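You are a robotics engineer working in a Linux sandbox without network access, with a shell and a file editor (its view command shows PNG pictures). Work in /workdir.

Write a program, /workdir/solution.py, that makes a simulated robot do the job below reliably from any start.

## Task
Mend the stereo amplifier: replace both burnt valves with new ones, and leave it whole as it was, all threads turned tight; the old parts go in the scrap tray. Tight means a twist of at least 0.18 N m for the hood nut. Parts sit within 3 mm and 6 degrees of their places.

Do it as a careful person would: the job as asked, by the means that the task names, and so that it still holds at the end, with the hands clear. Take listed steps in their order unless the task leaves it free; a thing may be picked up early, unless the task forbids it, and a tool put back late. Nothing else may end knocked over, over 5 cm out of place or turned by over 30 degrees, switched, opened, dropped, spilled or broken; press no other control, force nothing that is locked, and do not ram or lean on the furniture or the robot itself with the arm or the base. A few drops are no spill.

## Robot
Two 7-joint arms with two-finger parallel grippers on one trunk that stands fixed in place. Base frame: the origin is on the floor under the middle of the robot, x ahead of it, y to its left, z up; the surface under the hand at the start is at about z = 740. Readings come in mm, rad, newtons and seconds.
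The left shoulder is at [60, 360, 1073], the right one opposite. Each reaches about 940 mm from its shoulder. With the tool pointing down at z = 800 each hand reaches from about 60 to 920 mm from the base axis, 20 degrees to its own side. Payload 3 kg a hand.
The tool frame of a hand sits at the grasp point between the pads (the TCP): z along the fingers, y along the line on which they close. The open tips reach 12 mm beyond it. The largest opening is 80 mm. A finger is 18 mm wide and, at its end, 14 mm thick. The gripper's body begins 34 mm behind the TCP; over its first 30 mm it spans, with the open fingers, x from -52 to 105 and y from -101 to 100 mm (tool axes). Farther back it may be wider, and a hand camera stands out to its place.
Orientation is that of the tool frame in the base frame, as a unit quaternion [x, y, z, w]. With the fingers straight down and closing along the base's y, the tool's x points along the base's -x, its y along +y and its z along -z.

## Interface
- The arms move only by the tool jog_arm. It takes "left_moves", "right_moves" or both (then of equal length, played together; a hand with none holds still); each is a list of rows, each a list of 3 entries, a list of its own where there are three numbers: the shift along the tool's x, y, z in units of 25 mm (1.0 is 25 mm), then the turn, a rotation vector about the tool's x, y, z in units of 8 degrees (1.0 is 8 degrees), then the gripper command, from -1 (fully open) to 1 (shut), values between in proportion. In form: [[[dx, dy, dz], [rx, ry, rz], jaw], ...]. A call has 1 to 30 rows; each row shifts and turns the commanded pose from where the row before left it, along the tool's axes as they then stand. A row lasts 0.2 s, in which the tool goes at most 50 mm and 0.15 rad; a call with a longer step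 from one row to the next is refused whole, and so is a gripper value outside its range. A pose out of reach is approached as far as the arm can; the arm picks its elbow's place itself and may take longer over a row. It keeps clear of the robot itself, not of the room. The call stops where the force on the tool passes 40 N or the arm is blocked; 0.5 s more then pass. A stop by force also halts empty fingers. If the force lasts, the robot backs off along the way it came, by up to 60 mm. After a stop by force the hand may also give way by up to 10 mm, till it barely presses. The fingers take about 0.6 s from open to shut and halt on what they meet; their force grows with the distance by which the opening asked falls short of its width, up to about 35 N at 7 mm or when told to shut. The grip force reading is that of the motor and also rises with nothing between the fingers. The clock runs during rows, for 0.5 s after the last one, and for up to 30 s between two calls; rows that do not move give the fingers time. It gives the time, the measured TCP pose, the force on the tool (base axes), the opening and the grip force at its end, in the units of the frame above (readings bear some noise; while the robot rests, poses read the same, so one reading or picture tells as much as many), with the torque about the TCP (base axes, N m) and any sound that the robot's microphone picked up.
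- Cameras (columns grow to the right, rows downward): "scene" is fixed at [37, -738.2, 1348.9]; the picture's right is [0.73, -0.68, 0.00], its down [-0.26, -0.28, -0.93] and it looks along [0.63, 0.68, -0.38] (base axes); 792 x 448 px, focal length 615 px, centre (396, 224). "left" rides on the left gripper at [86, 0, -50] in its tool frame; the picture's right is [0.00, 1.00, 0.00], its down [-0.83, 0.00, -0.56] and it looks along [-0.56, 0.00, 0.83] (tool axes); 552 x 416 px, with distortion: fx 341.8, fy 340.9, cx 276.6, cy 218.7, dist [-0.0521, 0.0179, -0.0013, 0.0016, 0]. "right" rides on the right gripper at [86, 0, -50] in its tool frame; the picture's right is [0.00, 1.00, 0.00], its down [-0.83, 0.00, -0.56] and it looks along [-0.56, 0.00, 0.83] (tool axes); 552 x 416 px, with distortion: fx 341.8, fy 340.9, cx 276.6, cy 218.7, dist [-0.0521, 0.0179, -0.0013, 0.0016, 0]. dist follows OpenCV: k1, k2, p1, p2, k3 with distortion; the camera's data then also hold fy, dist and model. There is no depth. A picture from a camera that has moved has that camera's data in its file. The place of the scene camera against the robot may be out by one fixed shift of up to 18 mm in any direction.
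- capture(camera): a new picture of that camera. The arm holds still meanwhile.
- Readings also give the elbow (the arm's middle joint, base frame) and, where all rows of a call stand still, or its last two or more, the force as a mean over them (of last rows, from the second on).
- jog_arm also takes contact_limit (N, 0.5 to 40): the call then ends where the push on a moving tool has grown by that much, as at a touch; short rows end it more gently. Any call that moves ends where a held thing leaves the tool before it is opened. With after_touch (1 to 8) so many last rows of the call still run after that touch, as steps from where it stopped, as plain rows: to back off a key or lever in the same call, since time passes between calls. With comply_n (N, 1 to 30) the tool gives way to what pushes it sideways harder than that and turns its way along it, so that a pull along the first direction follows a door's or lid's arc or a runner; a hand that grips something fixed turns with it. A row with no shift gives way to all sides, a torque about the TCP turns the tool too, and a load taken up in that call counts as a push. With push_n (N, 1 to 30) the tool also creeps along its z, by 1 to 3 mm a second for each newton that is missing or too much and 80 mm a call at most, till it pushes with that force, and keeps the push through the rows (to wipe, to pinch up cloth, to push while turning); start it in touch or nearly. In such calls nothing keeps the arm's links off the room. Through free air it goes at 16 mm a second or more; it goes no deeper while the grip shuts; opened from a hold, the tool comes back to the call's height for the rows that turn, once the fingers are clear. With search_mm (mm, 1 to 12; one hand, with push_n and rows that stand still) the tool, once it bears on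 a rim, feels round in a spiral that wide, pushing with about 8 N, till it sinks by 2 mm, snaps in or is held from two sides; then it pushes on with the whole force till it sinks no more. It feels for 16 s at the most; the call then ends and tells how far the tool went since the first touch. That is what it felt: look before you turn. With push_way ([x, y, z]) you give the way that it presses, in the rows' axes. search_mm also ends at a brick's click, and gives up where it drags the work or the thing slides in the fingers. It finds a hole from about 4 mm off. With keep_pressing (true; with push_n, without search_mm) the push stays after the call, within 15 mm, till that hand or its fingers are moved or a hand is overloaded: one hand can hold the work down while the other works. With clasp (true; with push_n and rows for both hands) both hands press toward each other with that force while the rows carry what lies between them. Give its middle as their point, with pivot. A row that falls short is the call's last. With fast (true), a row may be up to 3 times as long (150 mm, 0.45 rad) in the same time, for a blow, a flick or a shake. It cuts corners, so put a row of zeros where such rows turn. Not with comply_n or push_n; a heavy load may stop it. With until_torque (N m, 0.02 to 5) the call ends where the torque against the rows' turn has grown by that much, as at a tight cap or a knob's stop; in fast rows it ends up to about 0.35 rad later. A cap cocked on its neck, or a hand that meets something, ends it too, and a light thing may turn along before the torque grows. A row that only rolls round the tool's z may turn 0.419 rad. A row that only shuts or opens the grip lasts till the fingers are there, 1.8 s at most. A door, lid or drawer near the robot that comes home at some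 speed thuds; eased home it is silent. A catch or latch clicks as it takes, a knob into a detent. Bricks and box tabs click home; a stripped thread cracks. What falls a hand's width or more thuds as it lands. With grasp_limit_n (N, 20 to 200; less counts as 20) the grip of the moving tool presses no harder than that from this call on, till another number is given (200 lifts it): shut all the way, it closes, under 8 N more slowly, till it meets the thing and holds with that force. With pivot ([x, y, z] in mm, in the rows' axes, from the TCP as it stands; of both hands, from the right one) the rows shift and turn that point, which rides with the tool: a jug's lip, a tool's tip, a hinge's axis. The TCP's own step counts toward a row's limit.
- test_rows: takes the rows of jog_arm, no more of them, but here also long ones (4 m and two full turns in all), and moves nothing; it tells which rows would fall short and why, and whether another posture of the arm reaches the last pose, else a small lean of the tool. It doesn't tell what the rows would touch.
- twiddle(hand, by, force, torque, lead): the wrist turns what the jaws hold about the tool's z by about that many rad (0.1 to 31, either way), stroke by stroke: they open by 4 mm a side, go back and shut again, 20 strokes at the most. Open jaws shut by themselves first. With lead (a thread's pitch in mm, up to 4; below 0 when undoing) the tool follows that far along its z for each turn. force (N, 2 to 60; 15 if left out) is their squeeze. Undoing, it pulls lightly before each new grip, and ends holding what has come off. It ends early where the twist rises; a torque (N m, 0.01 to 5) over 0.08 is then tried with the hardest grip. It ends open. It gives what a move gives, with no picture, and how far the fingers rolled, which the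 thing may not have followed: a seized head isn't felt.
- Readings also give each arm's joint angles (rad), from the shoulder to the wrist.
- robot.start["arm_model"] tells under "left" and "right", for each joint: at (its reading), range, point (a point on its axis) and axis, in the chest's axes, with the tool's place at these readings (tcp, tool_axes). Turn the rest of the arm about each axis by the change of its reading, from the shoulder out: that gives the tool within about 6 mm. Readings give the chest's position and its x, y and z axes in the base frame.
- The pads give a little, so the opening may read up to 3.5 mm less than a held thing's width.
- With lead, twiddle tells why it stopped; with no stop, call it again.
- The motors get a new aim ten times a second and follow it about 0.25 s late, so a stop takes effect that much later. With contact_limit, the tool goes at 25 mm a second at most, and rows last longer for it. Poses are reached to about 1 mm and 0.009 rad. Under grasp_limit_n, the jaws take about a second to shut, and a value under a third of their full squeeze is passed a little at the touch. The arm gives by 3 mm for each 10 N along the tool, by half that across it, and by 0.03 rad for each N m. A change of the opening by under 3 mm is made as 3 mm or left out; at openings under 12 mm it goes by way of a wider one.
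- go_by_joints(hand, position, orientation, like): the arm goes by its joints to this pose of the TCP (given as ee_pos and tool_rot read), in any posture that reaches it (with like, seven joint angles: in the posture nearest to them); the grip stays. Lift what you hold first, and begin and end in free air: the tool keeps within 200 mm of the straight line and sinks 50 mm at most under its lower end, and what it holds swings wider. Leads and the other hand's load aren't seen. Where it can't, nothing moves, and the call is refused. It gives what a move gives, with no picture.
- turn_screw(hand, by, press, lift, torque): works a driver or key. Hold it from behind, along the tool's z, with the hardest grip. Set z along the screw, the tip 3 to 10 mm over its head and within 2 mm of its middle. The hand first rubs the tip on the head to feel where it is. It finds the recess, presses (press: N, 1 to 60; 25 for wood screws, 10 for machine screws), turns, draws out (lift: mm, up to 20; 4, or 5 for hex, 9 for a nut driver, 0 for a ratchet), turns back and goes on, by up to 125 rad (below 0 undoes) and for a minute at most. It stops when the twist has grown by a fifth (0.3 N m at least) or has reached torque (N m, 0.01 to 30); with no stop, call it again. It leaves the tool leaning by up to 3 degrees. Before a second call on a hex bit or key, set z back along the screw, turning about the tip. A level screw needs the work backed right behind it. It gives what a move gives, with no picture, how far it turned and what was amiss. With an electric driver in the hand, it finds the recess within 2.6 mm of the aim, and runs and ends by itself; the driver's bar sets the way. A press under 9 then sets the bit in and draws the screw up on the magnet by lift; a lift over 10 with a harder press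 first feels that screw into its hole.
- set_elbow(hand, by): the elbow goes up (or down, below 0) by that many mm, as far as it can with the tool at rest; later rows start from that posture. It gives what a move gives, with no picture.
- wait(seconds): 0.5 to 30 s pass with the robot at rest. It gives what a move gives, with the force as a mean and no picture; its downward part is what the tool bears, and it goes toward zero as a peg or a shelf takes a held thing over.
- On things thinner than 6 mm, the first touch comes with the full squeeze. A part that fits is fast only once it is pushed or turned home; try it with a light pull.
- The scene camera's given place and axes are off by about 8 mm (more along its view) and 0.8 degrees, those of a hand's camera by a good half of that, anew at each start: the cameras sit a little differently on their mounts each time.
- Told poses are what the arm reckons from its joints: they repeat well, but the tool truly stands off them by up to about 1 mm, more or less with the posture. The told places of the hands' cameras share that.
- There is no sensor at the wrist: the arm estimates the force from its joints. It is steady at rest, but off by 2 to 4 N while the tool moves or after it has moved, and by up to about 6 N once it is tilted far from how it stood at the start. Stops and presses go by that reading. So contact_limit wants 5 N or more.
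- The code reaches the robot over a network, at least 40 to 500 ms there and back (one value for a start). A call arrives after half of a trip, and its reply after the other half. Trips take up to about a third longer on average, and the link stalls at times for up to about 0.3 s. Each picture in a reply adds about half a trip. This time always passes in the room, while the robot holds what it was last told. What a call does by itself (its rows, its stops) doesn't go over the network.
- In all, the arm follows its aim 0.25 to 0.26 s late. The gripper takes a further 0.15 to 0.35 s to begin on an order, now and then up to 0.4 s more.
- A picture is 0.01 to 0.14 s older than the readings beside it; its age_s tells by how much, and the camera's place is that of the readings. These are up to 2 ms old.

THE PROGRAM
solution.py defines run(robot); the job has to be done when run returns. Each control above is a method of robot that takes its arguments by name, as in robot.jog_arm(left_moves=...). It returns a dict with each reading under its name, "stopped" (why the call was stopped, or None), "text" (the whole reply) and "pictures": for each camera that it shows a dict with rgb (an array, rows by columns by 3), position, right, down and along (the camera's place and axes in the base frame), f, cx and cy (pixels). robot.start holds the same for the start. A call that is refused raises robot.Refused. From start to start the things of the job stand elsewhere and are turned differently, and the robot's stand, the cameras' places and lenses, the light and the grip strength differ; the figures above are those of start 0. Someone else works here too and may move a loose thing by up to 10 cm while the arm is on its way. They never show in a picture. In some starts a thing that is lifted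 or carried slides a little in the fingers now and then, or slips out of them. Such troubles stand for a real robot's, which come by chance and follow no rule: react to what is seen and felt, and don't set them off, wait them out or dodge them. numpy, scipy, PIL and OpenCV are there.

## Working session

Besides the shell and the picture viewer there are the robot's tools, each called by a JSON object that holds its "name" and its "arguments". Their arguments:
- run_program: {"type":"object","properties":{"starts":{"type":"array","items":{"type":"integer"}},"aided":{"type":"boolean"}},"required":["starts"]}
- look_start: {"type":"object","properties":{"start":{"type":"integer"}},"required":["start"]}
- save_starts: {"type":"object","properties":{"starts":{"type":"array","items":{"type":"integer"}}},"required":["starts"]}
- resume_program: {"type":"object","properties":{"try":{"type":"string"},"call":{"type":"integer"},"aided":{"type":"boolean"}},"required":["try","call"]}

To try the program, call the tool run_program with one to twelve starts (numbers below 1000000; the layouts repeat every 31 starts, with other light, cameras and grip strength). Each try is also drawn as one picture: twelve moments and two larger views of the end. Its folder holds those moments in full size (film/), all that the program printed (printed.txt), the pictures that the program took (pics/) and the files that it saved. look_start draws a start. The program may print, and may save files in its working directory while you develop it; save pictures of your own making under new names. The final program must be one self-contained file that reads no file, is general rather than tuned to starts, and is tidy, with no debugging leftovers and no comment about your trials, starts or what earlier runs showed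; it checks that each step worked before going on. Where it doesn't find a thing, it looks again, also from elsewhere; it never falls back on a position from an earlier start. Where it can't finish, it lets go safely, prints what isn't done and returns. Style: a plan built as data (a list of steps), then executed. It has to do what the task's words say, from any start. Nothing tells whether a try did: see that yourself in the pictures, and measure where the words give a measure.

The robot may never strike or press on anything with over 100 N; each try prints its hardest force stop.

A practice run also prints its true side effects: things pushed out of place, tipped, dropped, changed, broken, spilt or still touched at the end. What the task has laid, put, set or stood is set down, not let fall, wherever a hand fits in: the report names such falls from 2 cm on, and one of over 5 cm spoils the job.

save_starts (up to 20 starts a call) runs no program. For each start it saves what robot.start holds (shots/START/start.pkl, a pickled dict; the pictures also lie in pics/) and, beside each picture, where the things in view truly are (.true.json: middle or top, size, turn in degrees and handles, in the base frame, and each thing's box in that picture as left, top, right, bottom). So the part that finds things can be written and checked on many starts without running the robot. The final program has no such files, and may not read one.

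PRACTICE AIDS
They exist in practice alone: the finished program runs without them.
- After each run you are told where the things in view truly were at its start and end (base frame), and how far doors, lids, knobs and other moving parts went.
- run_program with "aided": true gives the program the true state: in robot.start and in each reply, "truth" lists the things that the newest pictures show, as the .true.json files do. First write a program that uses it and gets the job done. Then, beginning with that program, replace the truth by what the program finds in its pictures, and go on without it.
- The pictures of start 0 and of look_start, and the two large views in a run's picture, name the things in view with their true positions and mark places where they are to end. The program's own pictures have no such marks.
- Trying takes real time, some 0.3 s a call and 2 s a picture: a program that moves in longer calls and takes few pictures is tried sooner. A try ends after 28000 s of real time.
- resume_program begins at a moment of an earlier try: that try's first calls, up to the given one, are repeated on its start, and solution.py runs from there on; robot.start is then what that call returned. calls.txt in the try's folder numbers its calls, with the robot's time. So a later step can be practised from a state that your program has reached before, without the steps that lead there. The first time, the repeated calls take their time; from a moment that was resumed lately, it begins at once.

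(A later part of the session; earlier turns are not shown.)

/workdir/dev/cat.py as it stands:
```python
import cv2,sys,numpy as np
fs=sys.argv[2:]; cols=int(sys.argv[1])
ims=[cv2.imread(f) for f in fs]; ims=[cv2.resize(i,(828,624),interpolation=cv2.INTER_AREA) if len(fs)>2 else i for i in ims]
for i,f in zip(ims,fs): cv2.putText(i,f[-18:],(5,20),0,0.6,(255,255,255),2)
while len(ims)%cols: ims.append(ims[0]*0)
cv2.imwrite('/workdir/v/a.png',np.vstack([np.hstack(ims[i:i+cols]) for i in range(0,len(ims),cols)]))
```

View /workdir/start0/pics/000_scene.png

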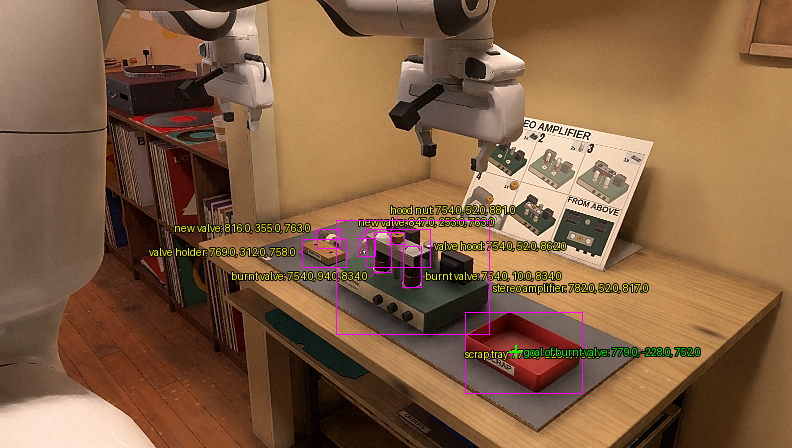

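```bash
cd /workdir; ls runs/018_start5 | head -80 | tr '\n' ' '; echo; grep -v "settle" runs/018_start5/log.txt | cut -c1-220 | head -150
```

```text
a004.jpg a005.jpg a009.jpg a010.jpg a011.jpg a012.jpg a013.jpg a014.jpg a015.jpg a016.jpg a017.jpg a018.jpg a019.jpg a020.jpg a021.jpg a022.jpg a023.jpg a024.jpg a025.jpg a026.jpg a027.jpg a028.jpg a029.jpg a030.jpg a031.jpg a032.jpg a033.jpg a034.jpg a035.jpg a036.jpg a037.jpg a038.jpg a039.jpg a040.jpg a041.jpg a042.jpg a043.jpg a044.jpg a045.jpg a046.jpg a047.jpg a048.jpg a049.jpg a050.jpg a051.jpg a052.jpg a053.jpg a054.jpg a055.jpg a056.jpg a057.jpg a058.jpg a059.jpg a060.jpg a061.jpg a062.jpg a063.jpg a064.jpg a065.jpg a066.jpg a067.jpg a068.jpg a069.jpg a070.jpg a071.jpg a072.jpg a073.jpg a074.jpg a075.jpg a076.jpg calls.txt film film.png log.txt pics printed.txt solution.py start.pkl state046.pkl state086.pkl 
   0.0 STEP find the amplifier #0
   0.0    bench [658.7  55.1 744. ] tilt 0.0 yaw 0.3 ERR [-0.3  3.1  0. ] (true tilt 0 yaw -90.0) | amplifier [634.2  55.1 817. ] tilt 0.0 yaw 0.0 ERR [2.2 3.1 0. ] (true tilt 0 yaw -90.0)
  17.4   look 1 left #7 [ 624.7   53.9 1001.7] axis [-26   0 -97] w 49.9 q [0.3 0.5 0.2 1.5 0.  1.4 0.5]
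  23.3   look 2 left #11 [ 602.8   35.8 1001.4] axis [  5  25 -97] w 49.9 q [ 0.3  0.4  0.4  1.7 -0.4  1.2 -0.9]
  29.2   look 3 left #15 [ 588.6   60.5 1001.3] axis [ 24  -9 -97] w 49.9 q [-0.1  0.2  0.7  2.1 -0.3  0.6 -2.8]
  29.2     fit 0.89/904 0.96/240
  29.2     fit 0.89/904 0.96/240
  29.2   calibrated left True [-1.3  5.3  8. ] [-0.3  0.  -0.2] bias [0. 0. 0.] amplifier [630.9  53.3 817.2] tilt 0.0 yaw 0.0 ERR [-1.1  1.3  0.2] (true tilt 0 yaw -90.0)
  29.2 STEP look over the left end of the mat #15
  36.2   look 4 left #19 [656.2 313.6 999.8] axis [ 24   9 -97] w 49.9 q [-0.3  0.1  0.4  2.2 -0.3  0.6 -2.5]
  42.1   look 5 left #23 [658.6 312.9 999.2] axis [-13  22 -97] w 49.9 q [-0.1  0.3  0.2  1.8 -0.3  1.2 -0.8]
  42.1    bench [658.   54.1 744.2] tilt 0.0 yaw 0.2 ERR [-1.   2.1  0.2] (true tilt 0 yaw -90.0) | amplifier [630.9  53.3 817.2] tilt 0.0 yaw 0.0 ERR [-1.1  1.3  0.2] (true tilt 0 yaw -90.0)
  42.1    NOT SEEN tray none 
  42.1    seen holder [617.5 313.7 758.3] tilt 0.0 yaw 0.1 ERR [-1.5  1.7  0.3] (true tilt 0 yaw -90.0) 
  42.1    seen new valve [670.7 265.4 763.6] tilt 92.0 dir 45 ERR [-1.3  1.4  0.6] (true tilt 92 yaw -35.0) 
  42.1    seen new valve [590.3 393.6 763.9] tilt 92.0 dir -29 ERR [-0.7  1.6  0.9] (true tilt 92 yaw 51.0) 
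  42.1 STEP look over the right end of the mat #23
  61.0   look 6 right #30 [ 621.9   52.7 1000.5] axis [-26   0 -97] w 49.9 q [0.4 0.7 0.2 1.2 0.  1.5 0.6]
  67.0   look 7 right #34 [ 599.7   71.1 1001.2] axis [  4 -25 -97] w 49.9 q [ 0.4  0.6  0.4  1.4 -0.5  1.4 -0.8]
  73.0   look 8 right #38 [ 585.5   46.  1000.6] axis [ 25   9 -97] w 49.9 q [-0.   0.4  0.7  1.9 -0.5  0.7 -2.5]
  73.0     fit 0.92/967 0.96/231
  73.0     fit 0.92/967 0.96/231
  73.0   calibrated right True [2.1 0.5 0.3] [-0.1 -0.1 -0.3] bias [-0.9  0.2  0.1] amplifier [630.9  53.4 817.2] tilt 0.0 yaw 0.0 ERR [-1.1  1.4  0.2] (true tilt 0 yaw -90.0)
  80.4   look 9 right #42 [ 657.4 -206.8  999.4] axis [ 26   0 -97] w 49.9 q [-0.4  0.2  0.6  2.1 -0.3  0.6 -2.6]
  86.2   look 10 right #46 [ 658.9 -205.6  998.9] axis [ -5 -26 -97] w 49.9 q [-0.   0.4  0.4  1.8 -0.4  1.2 -0.9]
  86.2    bench [657.6  54.2 744.2] tilt 0.0 yaw 0.1 ERR [-1.4  2.2  0.2] (true tilt 0 yaw -90.0) | amplifier [630.9  53.4 817.2] tilt 0.0 yaw 0.0 ERR [-1.1  1.4  0.2] (true tilt 0 yaw -90.0)
  86.2    seen tray [ 628.2 -226.   766. ] tilt 0.0 yaw -0.1 ERR [-0.8  2.   1. ] (true tilt 0 yaw -90.0) 
  86.2 STEP find the scrap tray and the new valves #46
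  86.2 STEP unscrew the hood nut and set it aside #46
  86.2  approach right nut [602.9  53.3 881.2] tilt 0.0 dir 166 ERR [-1.1  1.3  0.2] (true tilt 0 yaw -90.0) lean 0 cost 0.1 [0.  0.  7.5]
  96.5   look 11 right #51 [603.8  53.7 944.2] axis [   0    0 -100] w 47.1 q [ 0.2  0.6  0.5  1.6 -0.3  1.  -0.6]
  96.5    seen nut [603.4  53.3 881.6] tilt 0.0 dir 166 ERR [-0.6  1.3  0.6] (true tilt 0 yaw -90.0) moved 0.6 mm 0.0 deg
 101.5    #53 jog_arm {'right_moves': 10, 'contact_limit': 8} [604.8  53.7 889.9] F [1.8 0.5 1. ] w 47.1 q [ 0.2  0.7  0.5  1.6 -0.4  0.9 -0.6] | None |  
 101.5   approach -> True
 168.0    #54 twiddle {'hand': 'right', 'by': -31, 'force': 25, 'lead': np.float64(-1.0)} [603.7  51.5 891.8] F [0.8 0.7 0.4] w 40.9 q [-0.   0.8  0.9  1.6 -0.7  1.  -3.4] | None |  -15.533
 170.0  approach right nut [603.4  53.3 884.1] tilt 0.0 dir 166 ERR [-0.6  1.3  1.1] (true tilt 0 yaw 81.0) lean 0 cost 0.0 [0.  0.  7.5]
 179.2   look 12 right #60 [603.4  53.7 947.1] axis [   0    0 -100] w 48.0 q [ 0.3  0.6  0.4  1.6 -0.3  1.  -0.6]
 179.2    seen nut [603.2  53.2 884.2] tilt 0.0 dir 166 ERR [-0.8  1.2  1.2] (true tilt 0 yaw 81.0) moved 0.2 mm 0.0 deg
 184.3    #62 jog_arm {'right_moves': 10, 'contact_limit': 8} [604.2  53.7 891.5] F [2.  0.1 0.5] w 48.0 q [ 0.3  0.7  0.4  1.7 -0.3  0.9 -0.6] | None |  
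 184.3   approach -> True
 251.1    #63 twiddle {'hand': 'right', 'by': -31, 'force': 25, 'lead': np.float64(-1.0)} [603.8  52.  894.6] F [ 0.1  0.8 -1. ] w 41.2 q [-0.   0.8  0.8  1.6 -0.7  1.  -3.4] | None |  -15.533
 253.1  approach right nut [603.2  53.2 886.7] tilt 0.0 dir 166 ERR [-0.8  1.2  0.7] (true tilt 0 yaw -109.0) lean 0 cost 0.0 [0.  0.  7.5]
 262.4   look 13 right #69 [602.7  52.4 950. ] axis [   0    0 -100] w 48.4 q [ 0.3  0.6  0.4  1.6 -0.2  1.  -0.7]
 262.4    seen nut [603.2  53.3 886.2] tilt 0.0 dir 166 ERR [-0.8  1.3  0.2] (true tilt 0 yaw -109.0) moved 0.5 mm 0.0 deg
 267.4    #71 jog_arm {'right_moves': 10, 'contact_limit': 8} [604.3  52.6 892.8] F [1.3 0.1 0. ] w 48.4 q [ 0.3  0.6  0.4  1.7 -0.3  0.9 -0.6] | None |  
 267.4   approach -> True
 319.8    #72 twiddle {'hand': 'right', 'by': -31, 'force': 25, 'lead': np.float64(-1.0)} [603.9  51.2 899.2] F [ 1.1 -0.1 -0.6] w 24.8 q [-0.   0.8  0.8  1.6 -0.7  1.  -3.4] | it has come off its thread and is still hel
 323.4   lifted, width 24.5
 323.4  recover
 325.0  hover right [ 762.1 -137.5  756.2] cost 0.7
 334.3   look 14 right #79 [ 762.2 -137.1  793.5] axis [   0    0 -100] w 24.5 q [ 0.1  1.   0.2  1.3 -0.2  0.9 -0.8]
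 334.3    seen nut [ 766.6 -124.1  779.4] tilt 7.4 dir -121 ERR [ 3.6 13.9 -6.6] (true tilt 1 yaw 50.0) moved 15.2 mm 7.1 deg
 336.3   hover -> [ -3.3 -11.3   8.4] 7.1 deg
 339.5    #81 jog_arm {'right_moves': 12, 'contact_limit': 5} [ 760.3 -148.3  766.6] F [ 1.   0.3 -0.8] w 24.5 q [ 0.2  1.1  0.2  1.2 -0.3  1.  -0.8] | None |  
 340.5   release nut [ 763.7 -136.2  750.8] tilt 0.1 dir 146 ERR [ 2.7 12.8 -8.2] (true tilt 7 yaw 50.0) w 24.5
 345.8   look 15 right #86 [ 763.4 -141.2  821.7] axis [ -6 -11 -99] w 40.6 q [ 0.2  1.   0.2  1.2 -0.3  1.1 -0.8]
 345.8    seen nut [ 759.7 -148.8  756.8] tilt 0.0 dir -122 ERR [-0.3  1.2  0.8] (true tilt 0 yaw 50.0) moved 14.5 mm 0.1 deg
 345.8 STEP take off the hood and set it aside #86
 345.8  approach right hood [602.9  53.3 862.7] tilt 0.0 yaw 0.0 ERR [-1.1  1.3  0.7] (true tilt 0 yaw -90.0) lean 0 cost 0.0 [ 0.  0. -7.]
 354.7   look 16 right #91 [603.1  53.9 921.4] axis [   0    0 -100] w 65.7 q [ 0.4  0.6  0.4  1.6 -0.2  0.9 -0.8]
 354.7    seen hood [603.2  53.1 863. ] tilt 0.0 yaw 0.0 ERR [-0.8  1.1  1. ] (true tilt 0 yaw -90.0) moved 0.5 mm 0.0 deg
 359.8    #93 jog_arm {'right_moves': 10, 'contact_limit': 8} [604.4  53.2 866.5] F [0.5 0.8 1.2] w 65.7 q [ 0.4  0.7  0.3  1.7 -0.3  0.8 -0.8] | None |  
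 359.8   approach -> True
 363.9   lifted, width 44.0
 363.9  hover right [ 778.5 -297.5  769.2] cost 1.8
 370.8   look 17 right #99 [ 779.7 -297.2  791.3] axis [   0    0 -100] w 44.0 q [-0.1  0.9  0.2  1.4 -0.2  0.8 -1.4]
 370.8    seen hood [ 779.9 -296.8  787.8] tilt 0.5 yaw 0.0 ERR [-1.1  1.2  0.8] (true tilt 0 yaw -90.0) moved 0.7 mm 0.5 deg
 372.6   hover -> [-0.2 -0.4  0. ] 0.5 deg
 375.8    #101 jog_arm {'right_moves': 12, 'contact_limit': 5} [ 778.4 -298.3  762.7] F [-0.1 -0.3  1.8] w 44.0 q [-0.1  1.   0.2  1.4 -0.2  0.8 -1.4] | stopped in row 12 (right hand): the force on the tool changed by as
 376.8   release hood [ 777.8 -297.7  760. ] tilt 0.1 yaw 0.0 ERR [-1.2  1.3  1. ] (true tilt 0 yaw -90.0) w 44.0
 381.9   look 18 right #106 [ 777.7 -297.2  819.2] axis [  -1    0 -100] w 59.8 q [-0.1  0.9  0.2  1.4 -0.2  0.9 -1.4]
 381.9    seen hood [ 777.9 -297.9  758.9] tilt 0.1 yaw 0.1 ERR [-1.1  1.1  0.9] (true tilt 0 yaw -90.0) moved 1.1 mm 0.1 deg
 381.9 STEP put the right burnt valve in the scrap tray #106
 381.9  approach right burnt valve [602.9  11.3 834.2] tilt 0.0 dir 166 ERR [-1.1  1.3  0.2] (true tilt 0 yaw -90.0) lean 45 cost 0.6 [ 0.  0. 14.]
 398.2   look 19 right #111 [621.9 -22.3 887.1] axis [-36  61 -71] w 49.9 q [-0.3  0.8  0.8  1.7  0.3  0.9 -1.9]
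 398.2    seen burnt valve [602.3  12.5 833.3] tilt 0.0 dir 170 ERR [-1.7  2.5 -0.7] (true tilt 0 yaw -90.0) moved 1.6 mm 0.0 deg
 403.4    #113 jog_arm {'right_moves': 10, 'contact_limit': 8} [602.2  12.7 846.9] F [ 1.3 -1.3  4.1] w 49.9 q [-0.2  0.9  0.8  1.7  0.3  0.8 -1.9] | None |  
 403.4   approach -> True
 406.9    #115 jog_arm {'right_moves': 6} [602.2  11.7 902.4] F [ 1.9 -0.1  1.4] w 27.9 q [-0.3  0.8  0.8  1.8  0.3  0.9 -1.9] | None | pop 
 406.9   lifted, width 27.9
 406.9  hover right [ 627.2 -250.   770.8] cost 2.2
 413.2   look 20 right #119 [ 640.9 -249.7  803.6] axis [-54   0 -84] w 27.9 q [0.1 0.8 0.1 1.5 0.1 1.4 0.1]
 413.2    seen burnt valve [ 627.8 -249.2  802.8] tilt 75.9 dir 1 ERR [-0.2  0.8 -0.2] (true tilt 78 yaw 110.0) moved 1.7 mm 2.0 deg
 413.2    seen tray [ 625.7 -229.2  766.3] tilt 0.0 yaw 0.1 ERR [-3.3 -1.2  1.3] (true tilt 0 yaw -90.0) moved 4.1 mm 0.1 deg
 415.4   hover -> [-3.  -3.8 -2.3] 1.9 deg
 418.8    #121 jog_arm {'right_moves': 12, 'contact_limit': 5} [ 639.5 -253.8  771.9] F [1.4 1.2 0.3] w 27.9 q [0.1 0.9 0.1 1.4 0.1 1.4 0.1] | stopped in row 12 (right hand): the force on the tool changed by as much as w
 419.8   release burnt valve [ 625.1 -253.2  772.1] tilt 77.8 dir 1 ERR [-0.9  0.8 -0.9] (true tilt 81 yaw 106.0) w 27.9
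 424.6   look 21 right #126 [ 670.1 -254.1  818.1] axis [-57   0 -82] w 38.1 q [0.1 0.9 0.  1.3 0.  1.5 0.1]
 424.6    seen burnt valve [ 628.9 -246.9  766.8] tilt 87.7 dir -1 ERR [-1.1  1.1 -0.2] (true tilt 92 yaw 88.0) moved 9.1 mm 10.0 deg
 424.6 STEP put the left burnt valve in the scrap tray #126
 424.6  approach right burnt valve [602.9  95.3 834.2] tilt 0.0 dir 166 ERR [-1.1  1.3  0.2] (true tilt 0 yaw -90.0) lean -15 cost 0.2 [ 0.  0. 14.]
 442.1   look 22 right #131 [612.6 105.6 900.6] axis [-17 -19 -97] w 49.9 q [ 0.6  1.   0.2  1.  -0.2  1.4  0. ]
 442.1    seen burnt valve [603.1  95.3 836. ] tilt 0.0 dir 168 ERR [-0.9  1.3  2. ] (true tilt 0 yaw -90.0) moved 1.8 mm 0.0 deg
 447.1    #133 jog_arm {'right_moves': 10, 'contact_limit': 8} [604.7  95.  848.8] F [0.9 0.9 0.4] w 49.9 q [ 0.6  0.9  0.2  1.2 -0.2  1.3  0. ] | None |  
 447.1   approach -> True
 450.6    #135 jog_arm {'right_moves': 6} [603.9  95.2 904. ] F [ 1.4  0.  -2.9] w 28.2 q [ 0.6  0.9  0.2  1.1 -0.2  1.4  0. ] | None | pop 
 450.6   lifted, width 28.2
 450.6  hover right [ 615.4 -193.2  786.6] cost 3.4
 459.2   look 23 right #139 [ 625.8 -192.7  826.5] axis [-57   0 -82] w 28.2 q [-0.2  0.9  0.6  1.5 -0.3  1.5 -2.7]
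 459.2    NOT SEEN burnt valve [ 616.2 -192.7  817.6] tilt 49.2 dir 0 ERR [0.2 0.3 1.6] (true tilt 49 yaw 57.0) moved 0.0 mm 0.0 deg
 459.2    NOT SEEN tray [ 625.7 -229.2  766.3] tilt 0.0 yaw 0.1 ERR [-3.3 -1.2  1.3] (true tilt 0 yaw -90.0) moved 0.0 mm 0.0 deg
 459.2 PRINT While trying to put the left burnt valve in the scrap tray: the tray is not where it was.
 459.2  recover
 462.8  hover right [ 591.9 -153.9  782. ] cost 3.0
 465.5    #142 jog_arm {'right_moves': 3} [ 603.7 -153.6  824. ] F [ 2.6 -2.7  8.6] w 27.9 q [-0.2  0.9  0.6  1.5 -0.2  1.4 -2.7] | None |  
 466.9    #143 jog_arm {'right_moves': 3} [ 603.5 -153.   823.9] F [ 2.5 -1.5  8.3] w 27.9 q [-0.2  0.9  0.6  1.5 -0.2  1.4 -2.7] | None |  
 466.9   look 24 right #144 [ 602.6 -152.8  824. ] axis [-58   0 -82] w 27.9 q [-0.2  0.9  0.6  1.5 -0.2  1.4 -2.7]
 466.9    seen burnt valve [ 596.5 -153.2  814.1] tilt 76.5 dir -1 ERR [ 3.5 -0.2  0.1] (true tilt 52 yaw 59.0) moved 3.8 mm 26.5 deg
 469.1    #145 jog_arm {'right_moves': 13, 'contact_limit': 5} [ 603.2 -153.7  823.1] F [ 2.9  0.5 -1.1] w 27.9 q [-0.2  0.9  0.6  1.5 -0.2  1.4 -2.7] | stopped in row 3 (right hand): the force on the tool changed by as 
 470.1   release burnt valve [ 595.5 -154.3  813.5] tilt 76.5 dir -2 ERR [ 4.5  0.7 -0.5] (true tilt 54 yaw 62.0) w 27.9
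 474.9   look 25 right #150 [ 632.9 -154.1  868.6] axis [-58   1 -82] w 44.0 q [-0.1  0.9  0.6  1.3 -0.2  1.6 -2.7]
 474.9    seen burnt valve [ 586.6 -125.7  815.4] tilt 78.6 dir 45 ERR [-31.4 100.3  47.4] (true tilt 92 yaw -93.0) moved 30.0 mm 45.7 deg
 480.1   look 26 right #154 [ 622.9 -229.8 1009.9] axis [ 26   0 -97] w 44.0 q [-0.5  0.1  0.7  2.2 -0.2  0.6 -2.8]
 486.0   look 27 right #158 [ 626.5 -227.4 1008.9] axis [ -4 -25 -97] w 44.0 q [-0.2  0.3  0.5  1.9 -0.4  1.2 -0.9]
 486.0    seen tray [ 627.9 -225.9  766.4] tilt 0.0 yaw -0.1 ERR [-1.1  2.1  1.4] (true tilt 0 yaw -90.0) moved 4.0 mm 0.1 deg
 486.0  approach right burnt valve [ 586.6 -125.7  815.4] tilt 78.6 dir 45 ERR [-31.4 100.3  47.4] (true tilt 92 yaw -93.0) lean 65 cost 0.0 [0. 0. 6.]
 495.5   look 28 right #163 [ 599.3 -112.1  869.7] axis [-17 -17 -97] w 49.9 q [ 0.   0.6  0.5  1.8 -0.4  1.  -0.1]
 495.5    NOT SEEN burnt valve [ 586.6 -125.7  815.4] tilt 78.6 dir 45 ERR [-31.4 100.3  47.4] (true tilt 92 yaw -93.0) moved 0.0 mm 0.0 deg
 495.5   approach -> False
 500.2   look 29 right #167 [ 587.8 -124.6 1009.3] axis [-20 -17 -97] w 49.9 q [-0.   0.3  0.5  1.8 -0.2  1.3 -0.1]
 506.2   look 30 right #171 [ 585.3 -125.1 1009.6] axis [ 20 -16 -97] w 49.9 q [-0.2  0.1  0.7  2.1 -0.4  0.9 -1.7]
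 506.2    seen burnt valve [ 634.1 -218.3  786.5] tilt 25.9 dir 165 ERR [16.1  7.7 18.5] (true tilt 92 yaw -93.0) moved 108.0 mm 91.8 deg
 506.2  approach right burnt valve [ 634.1 -218.3  786.5] tilt 25.9 dir 165 ERR [16.1  7.7 18.5] (true tilt 92 yaw -93.0) lean 45 cost 0.2 [ 0.  0. 14.]
 515.9   look 31 right #176 [ 645.2 -221.2  851.1] axis [-32   8 -95] w 49.9 q [-0.4  0.7  0.7  1.7 -0.3  1.1 -2.5]
 515.9    NOT SEEN burnt valve [ 634.1 -218.3  786.5] tilt 25.9 dir 165 ERR [16.1  7.7 18.5] (true tilt 92 yaw -93.0) moved 0.0 mm 0.0 deg
 515.9   approach -> False
 520.9   look 32 right #180 [ 691.5 -238.8 1002. ] axis [   0    0 -100] w 49.9 q [-0.4  0.4  0.7  1.8 -0.3  1.1 -2.4]
 526.8   look 33 right #184 [ 635.5 -216.2 1009.5] axis [-13 -23 -96] w 49.9 q [-0.1  0.3  0.4  1.8 -0.3  1.3 -0.6]
 526.8    seen burnt valve [ 769.  -327.5  774.9] tilt 43.3 dir 127 ERR [139.  -62.5   6.9] (true tilt 92 yaw -69.0) moved 173.9 mm 26.9 deg
 526.8  approach right burnt valve [ 769.  -327.5  774.9] tilt 43.3 dir 127 ERR [139.  -62.5   6.9] (true tilt 92 yaw -69.0) lean 65 cost 0.6 [-3.6  0.  15.7]
 535.3   look 34 right #189 [ 776.9 -336.6  839.7] axis [-23  29 -93] w 49.9 q [-0.4  1.1  0.6  1.1 -0.2  1.3 -2.1]
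 535.3    NOT SEEN burnt valve [ 769.  -327.5  774.9] tilt 43.3 dir 127 ERR [139.  -62.5   6.9] (true tilt 92 yaw -69.0) moved 0.0 mm 0.0 deg
 535.3   approach -> False
 540.3   look 35 right #193 [ 800.3 -379.  1001.3] axis [   0    0 -100] w 49.9 q [-0.4  0.8  0.5  1.2 -0.4  1.3 -2. ]
 546.2   look 36 right #197 [ 770.7 -327.4 1009.6] axis [-24  -9 -97] w 49.9 q [-0.   0.8  0.2  1.  -0.2  1.6 -0.2]
 546.2    NOT SEEN burnt valve [ 769.  -327.5  774.9] tilt 43.3 dir 127 ERR [139.  -62.5   6.9] (true tilt 92 yaw -69.0) moved 0.0 mm 0.0 deg
 551.0   look 37 right #201 [ 741.3 -316.6  982.1] axis [   0    0 -100] w 49.9 q [-0.2  0.5  0.3  1.6 -0.2  1.1 -0.2]
 556.9   look 38 right #205 [ 798.3 -294.4  989.9] axis [ 13 -22 -97] w 49.9 q [-0.2  0.7  0.4  1.4 -0.6  1.1 -1.7]
 556.9    seen burnt valve [ 646.1 -261.2  783.8] tilt 27.4 dir -39 ERR [16.1  3.8 15.8] (true tilt 92 yaw -69.0) moved 139.9 mm 70.1 deg
 556.9  approach right burnt valve [ 646.1 -261.2  783.8] tilt 27.4 dir -39 ERR [16.1  3.8 15.8] (true tilt 92 yaw -69.0) lean 30 cost 0.6 [ 0.  0. 22.]
 569.0   look 39 right #210 [ 652.7 -266.   858. ] axis [   4   -3 -100] w 49.9 q [ 0.1  0.5  0.1  2.1 -0.1  0.6  0.9]
 569.0    NOT SEEN burnt valve [ 646.1 -261.2  783.8] tilt 27.4 dir -39 ERR [16.1  3.8 15.8] (true tilt 92 yaw -69.0) moved 0.0 mm 0.0 deg
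 569.0   approach -> False
 574.0   look 40 right #214 [ 600.3 -222.  1001.6] axis [   0    0 -100] w 49.9 q [ 0.1  0.1  0.1  2.1 -0.   0.9  1. ]
 579.9   look 41 right #218 [ 648.1 -260.  1009.3] axis [-13 -23 -97] w 49.9 q [ 0.   0.3  0.2  1.8 -0.3  1.2 -0.7]
 579.9    seen burnt valve [ 617.2 -225.1  768.8] tilt 91.3 dir 3 ERR [-0.8  0.9  0.8] (true tilt 92 yaw -93.0) moved 48.6 mm 71.4 deg
 579.9  approach left burnt valve [ 617.2 -225.1  768.8] tilt 91.3 dir 3 ERR [-0.8  0.9  0.8] (true tilt 92 yaw -93.0) lean -90 cost 9.7 [16.  0. 22.]
 610.5   look 42 left #225 [ 637.7 -188.4  829. ] axis [  1 -50 -87] w 49.9 q [ 0.4  1.   0.4  1.3  0.2  0.5 -2.6]
 610.5    seen burnt valve [ 637.6 -220.7  768.8] tilt 86.7 dir 14 ERR [19.6  5.3  0.8] (true tilt 92 yaw -93.0) moved 20.8 mm 11.5 deg
 610.5   approach -> False
```

```bash
cd /workdir; R=runs/018_start5; python dev/cat.py 2 $R/a014.jpg $R/a020.jpg $R/a023.jpg $R/a041.jpg; grep -v "settle" runs/018_start5/log.txt | cut -c1-200 | tail -60
```

```text
 965.7    seen hood [ 779.4 -297.2  758.7] tilt 0.3 yaw 0.3 ERR [-0.6  1.8  0.7] (true tilt 0 yaw -90.0) moved 0.2 mm 0.1 deg
 970.9    #387 jog_arm {'right_moves': 10, 'contact_limit': 8} [ 779.7 -297.2  762.2] F [0.1 0.1 0.8] w 66.0 q [-0.6  1.3  1.   1.3 -1.2  1.1 -1. ] | None |  
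 970.9   approach -> True
 974.9   lifted, width 44.0
 974.9  hover right [602.9  52.9 873.3] cost 1.0
 981.9   look 66 right #393 [601.8  51.9 890.1] axis [   0    0 -100] w 44.0 q [-0.2  1.1  1.2  1.6 -1.1  1.2 -0.4]
 981.9    seen hood [602.2  51.6 886.6] tilt 0.4 yaw 0.4 ERR [-0.8  1.6  0.6] (true tilt 0 yaw -90.0) moved 0.5 mm 0.3 deg
 981.9    NOT SEEN amplifier [630.9  52.9 817.3] tilt 0.0 yaw 0.1 ERR [-1.1  0.9  0.3] (true tilt 0 yaw -90.0) moved 0.0 mm 0.0 deg
 981.9 PRINT While trying to put the hood back on: the amplifier is not where it was.
 981.9  recover
 984.4  hover right [ 778.5 -297.5  769.2] cost 1.9
 992.0   look 67 right #398 [ 775.9 -297.4  791.7] axis [  -1   -1 -100] w 44.0 q [-0.6  1.3  1.1  1.4 -1.1  1.2 -1. ]
 992.0    seen hood [ 776.2 -298.1  788.5] tilt 1.1 yaw -0.1 ERR [-0.8  0.9  0.5] (true tilt 1 yaw -90.0) moved 0.5 mm 0.6 deg
 993.8   hover -> [ 0.   0.4 -0.3] 0.6 deg
 996.9    #400 jog_arm {'right_moves': 12, 'contact_limit': 5} [ 780.  -297.8  763. ] F [-0.1  0.1  0.8] w 44.0 q [-0.6  1.3  1.   1.3 -1.2  1.1 -1. ] | stopped in row 12 (right hand): the force on th
 998.0   release hood [ 779.5 -298.1  760.2] tilt 0.3 yaw -0.1 ERR [-0.5  0.9  1.2] (true tilt 0 yaw -90.0) w 44.0
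1002.7   look 68 right #405 [ 778.7 -297.   818.1] axis [   0   -1 -100] w 59.8 q [-0.6  1.2  1.   1.4 -1.1  1.2 -1. ]
1002.7    seen hood [ 779.3 -297.8  758.7] tilt 0.2 yaw -0.0 ERR [-0.7  1.2  0.7] (true tilt 0 yaw -90.0) moved 1.6 mm 0.5 deg
1002.7  approach right hood [ 779.3 -297.8  758.7] tilt 0.2 yaw -0.0 ERR [-0.7  1.2  0.7] (true tilt 0 yaw -90.0) lean 0 cost 0.9 [ 0.  0. -7.]
1007.9   look 69 right #410 [ 778.5 -297.2  817.2] axis [   0    0 -100] w 66.0 q [-0.6  1.2  1.1  1.4 -1.1  1.2 -1. ]
1007.9    seen hood [ 779.3 -298.1  759. ] tilt 0.1 yaw -0.1 ERR [-0.7  0.9  1. ] (true tilt 0 yaw -90.0) moved 0.4 mm 0.2 deg
1013.2    #412 jog_arm {'right_moves': 10, 'contact_limit': 8} [ 779.7 -297.9  762.4] F [-0.4 -0.5 -0.1] w 66.0 q [-0.6  1.3  1.   1.3 -1.1  1.1 -1. ] | None |  
1013.2   approach -> True
1017.4   lifted, width 44.0
1017.4  hover right [602.9  52.9 873.3] cost 1.0
1024.4   look 70 right #418 [601.2  52.9 890.3] axis [   0    0 -100] w 44.0 q [-0.2  1.1  1.2  1.6 -1.1  1.2 -0.4]
1024.4    seen hood [601.6  52.9 886.9] tilt 0.3 yaw 0.3 ERR [-0.4  0.9  0.9] (true tilt 0 yaw -90.0) moved 0.4 mm 0.1 deg
1024.4    NOT SEEN amplifier [630.9  52.9 817.3] tilt 0.0 yaw 0.1 ERR [-1.1  0.9  0.3] (true tilt 0 yaw -90.0) moved 0.0 mm 0.0 deg
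1024.4 PRINT While trying to put the hood back on: the amplifier is not where it was.
1024.4  recover
1027.4  hover right [ 778.5 -297.5  769.2] cost 1.9
1035.2   look 71 right #423 [ 777.7 -297.9  792.7] axis [   0    0 -100] w 44.0 q [-0.6  1.3  1.   1.4 -1.1  1.1 -1. ]
1035.2    seen hood [ 778.1 -298.2  789.4] tilt 0.2 yaw -0.1 ERR [-0.9  0.8  0.4] (true tilt 0 yaw -90.0) moved 0.4 mm 0.3 deg
1037.2   hover -> [-0.   0.4 -0.1] 0.3 deg
1040.5    #425 jog_arm {'right_moves': 12, 'contact_limit': 5} [ 778.8 -298.   762.4] F [ 0.2 -0.1  1.4] w 44.0 q [-0.6  1.3  1.   1.3 -1.1  1.1 -1. ] | stopped in row 12 (right hand): the force on th
1041.5   release hood [ 778.1 -298.1  759.9] tilt 0.2 yaw -0.1 ERR [-0.9  0.9  0.9] (true tilt 0 yaw -90.0) w 44.0
1046.4   look 72 right #430 [ 777.2 -297.7  818.2] axis [   0    0 -100] w 59.8 q [-0.6  1.2  1.   1.4 -1.1  1.2 -1. ]
1046.4    seen hood [ 778.  -298.   758.8] tilt 0.2 yaw 0.5 ERR [-1.   1.   0.8] (true tilt 0 yaw -90.0) moved 1.1 mm 0.7 deg
1046.4  approach right hood [ 778.  -298.   758.8] tilt 0.2 yaw 0.5 ERR [-1.   1.   0.8] (true tilt 0 yaw -90.0) lean 0 cost 0.8 [ 0.  0. -7.]
1051.5   look 73 right #435 [ 776.9 -297.7  817.5] axis [   1    0 -100] w 66.0 q [-0.6  1.2  1.   1.4 -1.1  1.1 -1. ]
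1051.5    seen hood [ 778.  -297.9  759. ] tilt 0.2 yaw 0.5 ERR [-1.   1.1  1. ] (true tilt 0 yaw -90.0) moved 0.2 mm 0.1 deg
1056.8    #437 jog_arm {'right_moves': 10, 'contact_limit': 8} [ 778.3 -297.7  762.6] F [-0.4  0.  -0.2] w 66.0 q [-0.6  1.3  1.   1.3 -1.1  1.1 -1. ] | None |  
1056.8   approach -> True
1060.8   lifted, width 44.0
1060.8  hover right [602.9  52.9 873.3] cost 0.8
1068.0   look 74 right #443 [600.6  52.7 888. ] axis [   1    0 -100] w 44.0 q [-0.2  1.   1.1  1.6 -1.   1.2 -0.4]
1068.0    seen hood [600.7  52.2 884. ] tilt 0.7 yaw 0.4 ERR [-1.3  1.2  0. ] (true tilt 0 yaw -90.0) moved 0.1 mm 0.4 deg
1068.0    NOT SEEN amplifier [630.9  52.9 817.3] tilt 0.0 yaw 0.1 ERR [-1.1  0.9  0.3] (true tilt 0 yaw -90.0) moved 0.0 mm 0.0 deg
1068.0 PRINT While trying to put the hood back on: the amplifier is not where it was.
1068.0 STEP let go and take the hands clear #443
1068.0  recover
1070.9  hover right [ 778.5 -297.5  769.2] cost 1.6
1078.8   look 75 right #448 [ 776.6 -297.9  793.1] axis [  -1   -1 -100] w 44.0 q [-0.6  1.2  1.   1.4 -1.1  1.1 -1. ]
1078.8    seen hood [ 776.9 -298.6  789. ] tilt 0.3 yaw -0.2 ERR [-1.1  1.4  1. ] (true tilt 1 yaw -90.0) moved 0.4 mm 0.4 deg
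1080.7   hover -> [-0.2  0.3  0.1] 0.4 deg
1083.8    #450 jog_arm {'right_moves': 12, 'contact_limit': 5} [ 779.7 -297.1  763.4] F [-0.2 -0.6  0.5] w 44.0 q [-0.6  1.3  1.   1.3 -1.1  1.1 -1. ] | stopped in row 12 (right hand): the force on th
1084.8   release hood [ 778.1 -298.2  760. ] tilt 0.3 yaw 0.3 ERR [-0.9  0.8  1. ] (true tilt 1 yaw -90.0) w 44.0
1089.7   look 76 right #455 [ 778.2 -296.5  819.2] axis [  -1   -1 -100] w 59.8 q [-0.6  1.2  1.   1.4 -1.1  1.2 -1. ]
1089.7    seen hood [ 778.1 -297.9  758.8] tilt 0.2 yaw 0.3 ERR [-0.9  1.1  0.8] (true tilt 0 yaw -90.0) moved 1.3 mm 0.5 deg
1096.3 PRINT Not done: put the hood back on; screw the hood nut on tight; take the hands clear.
```

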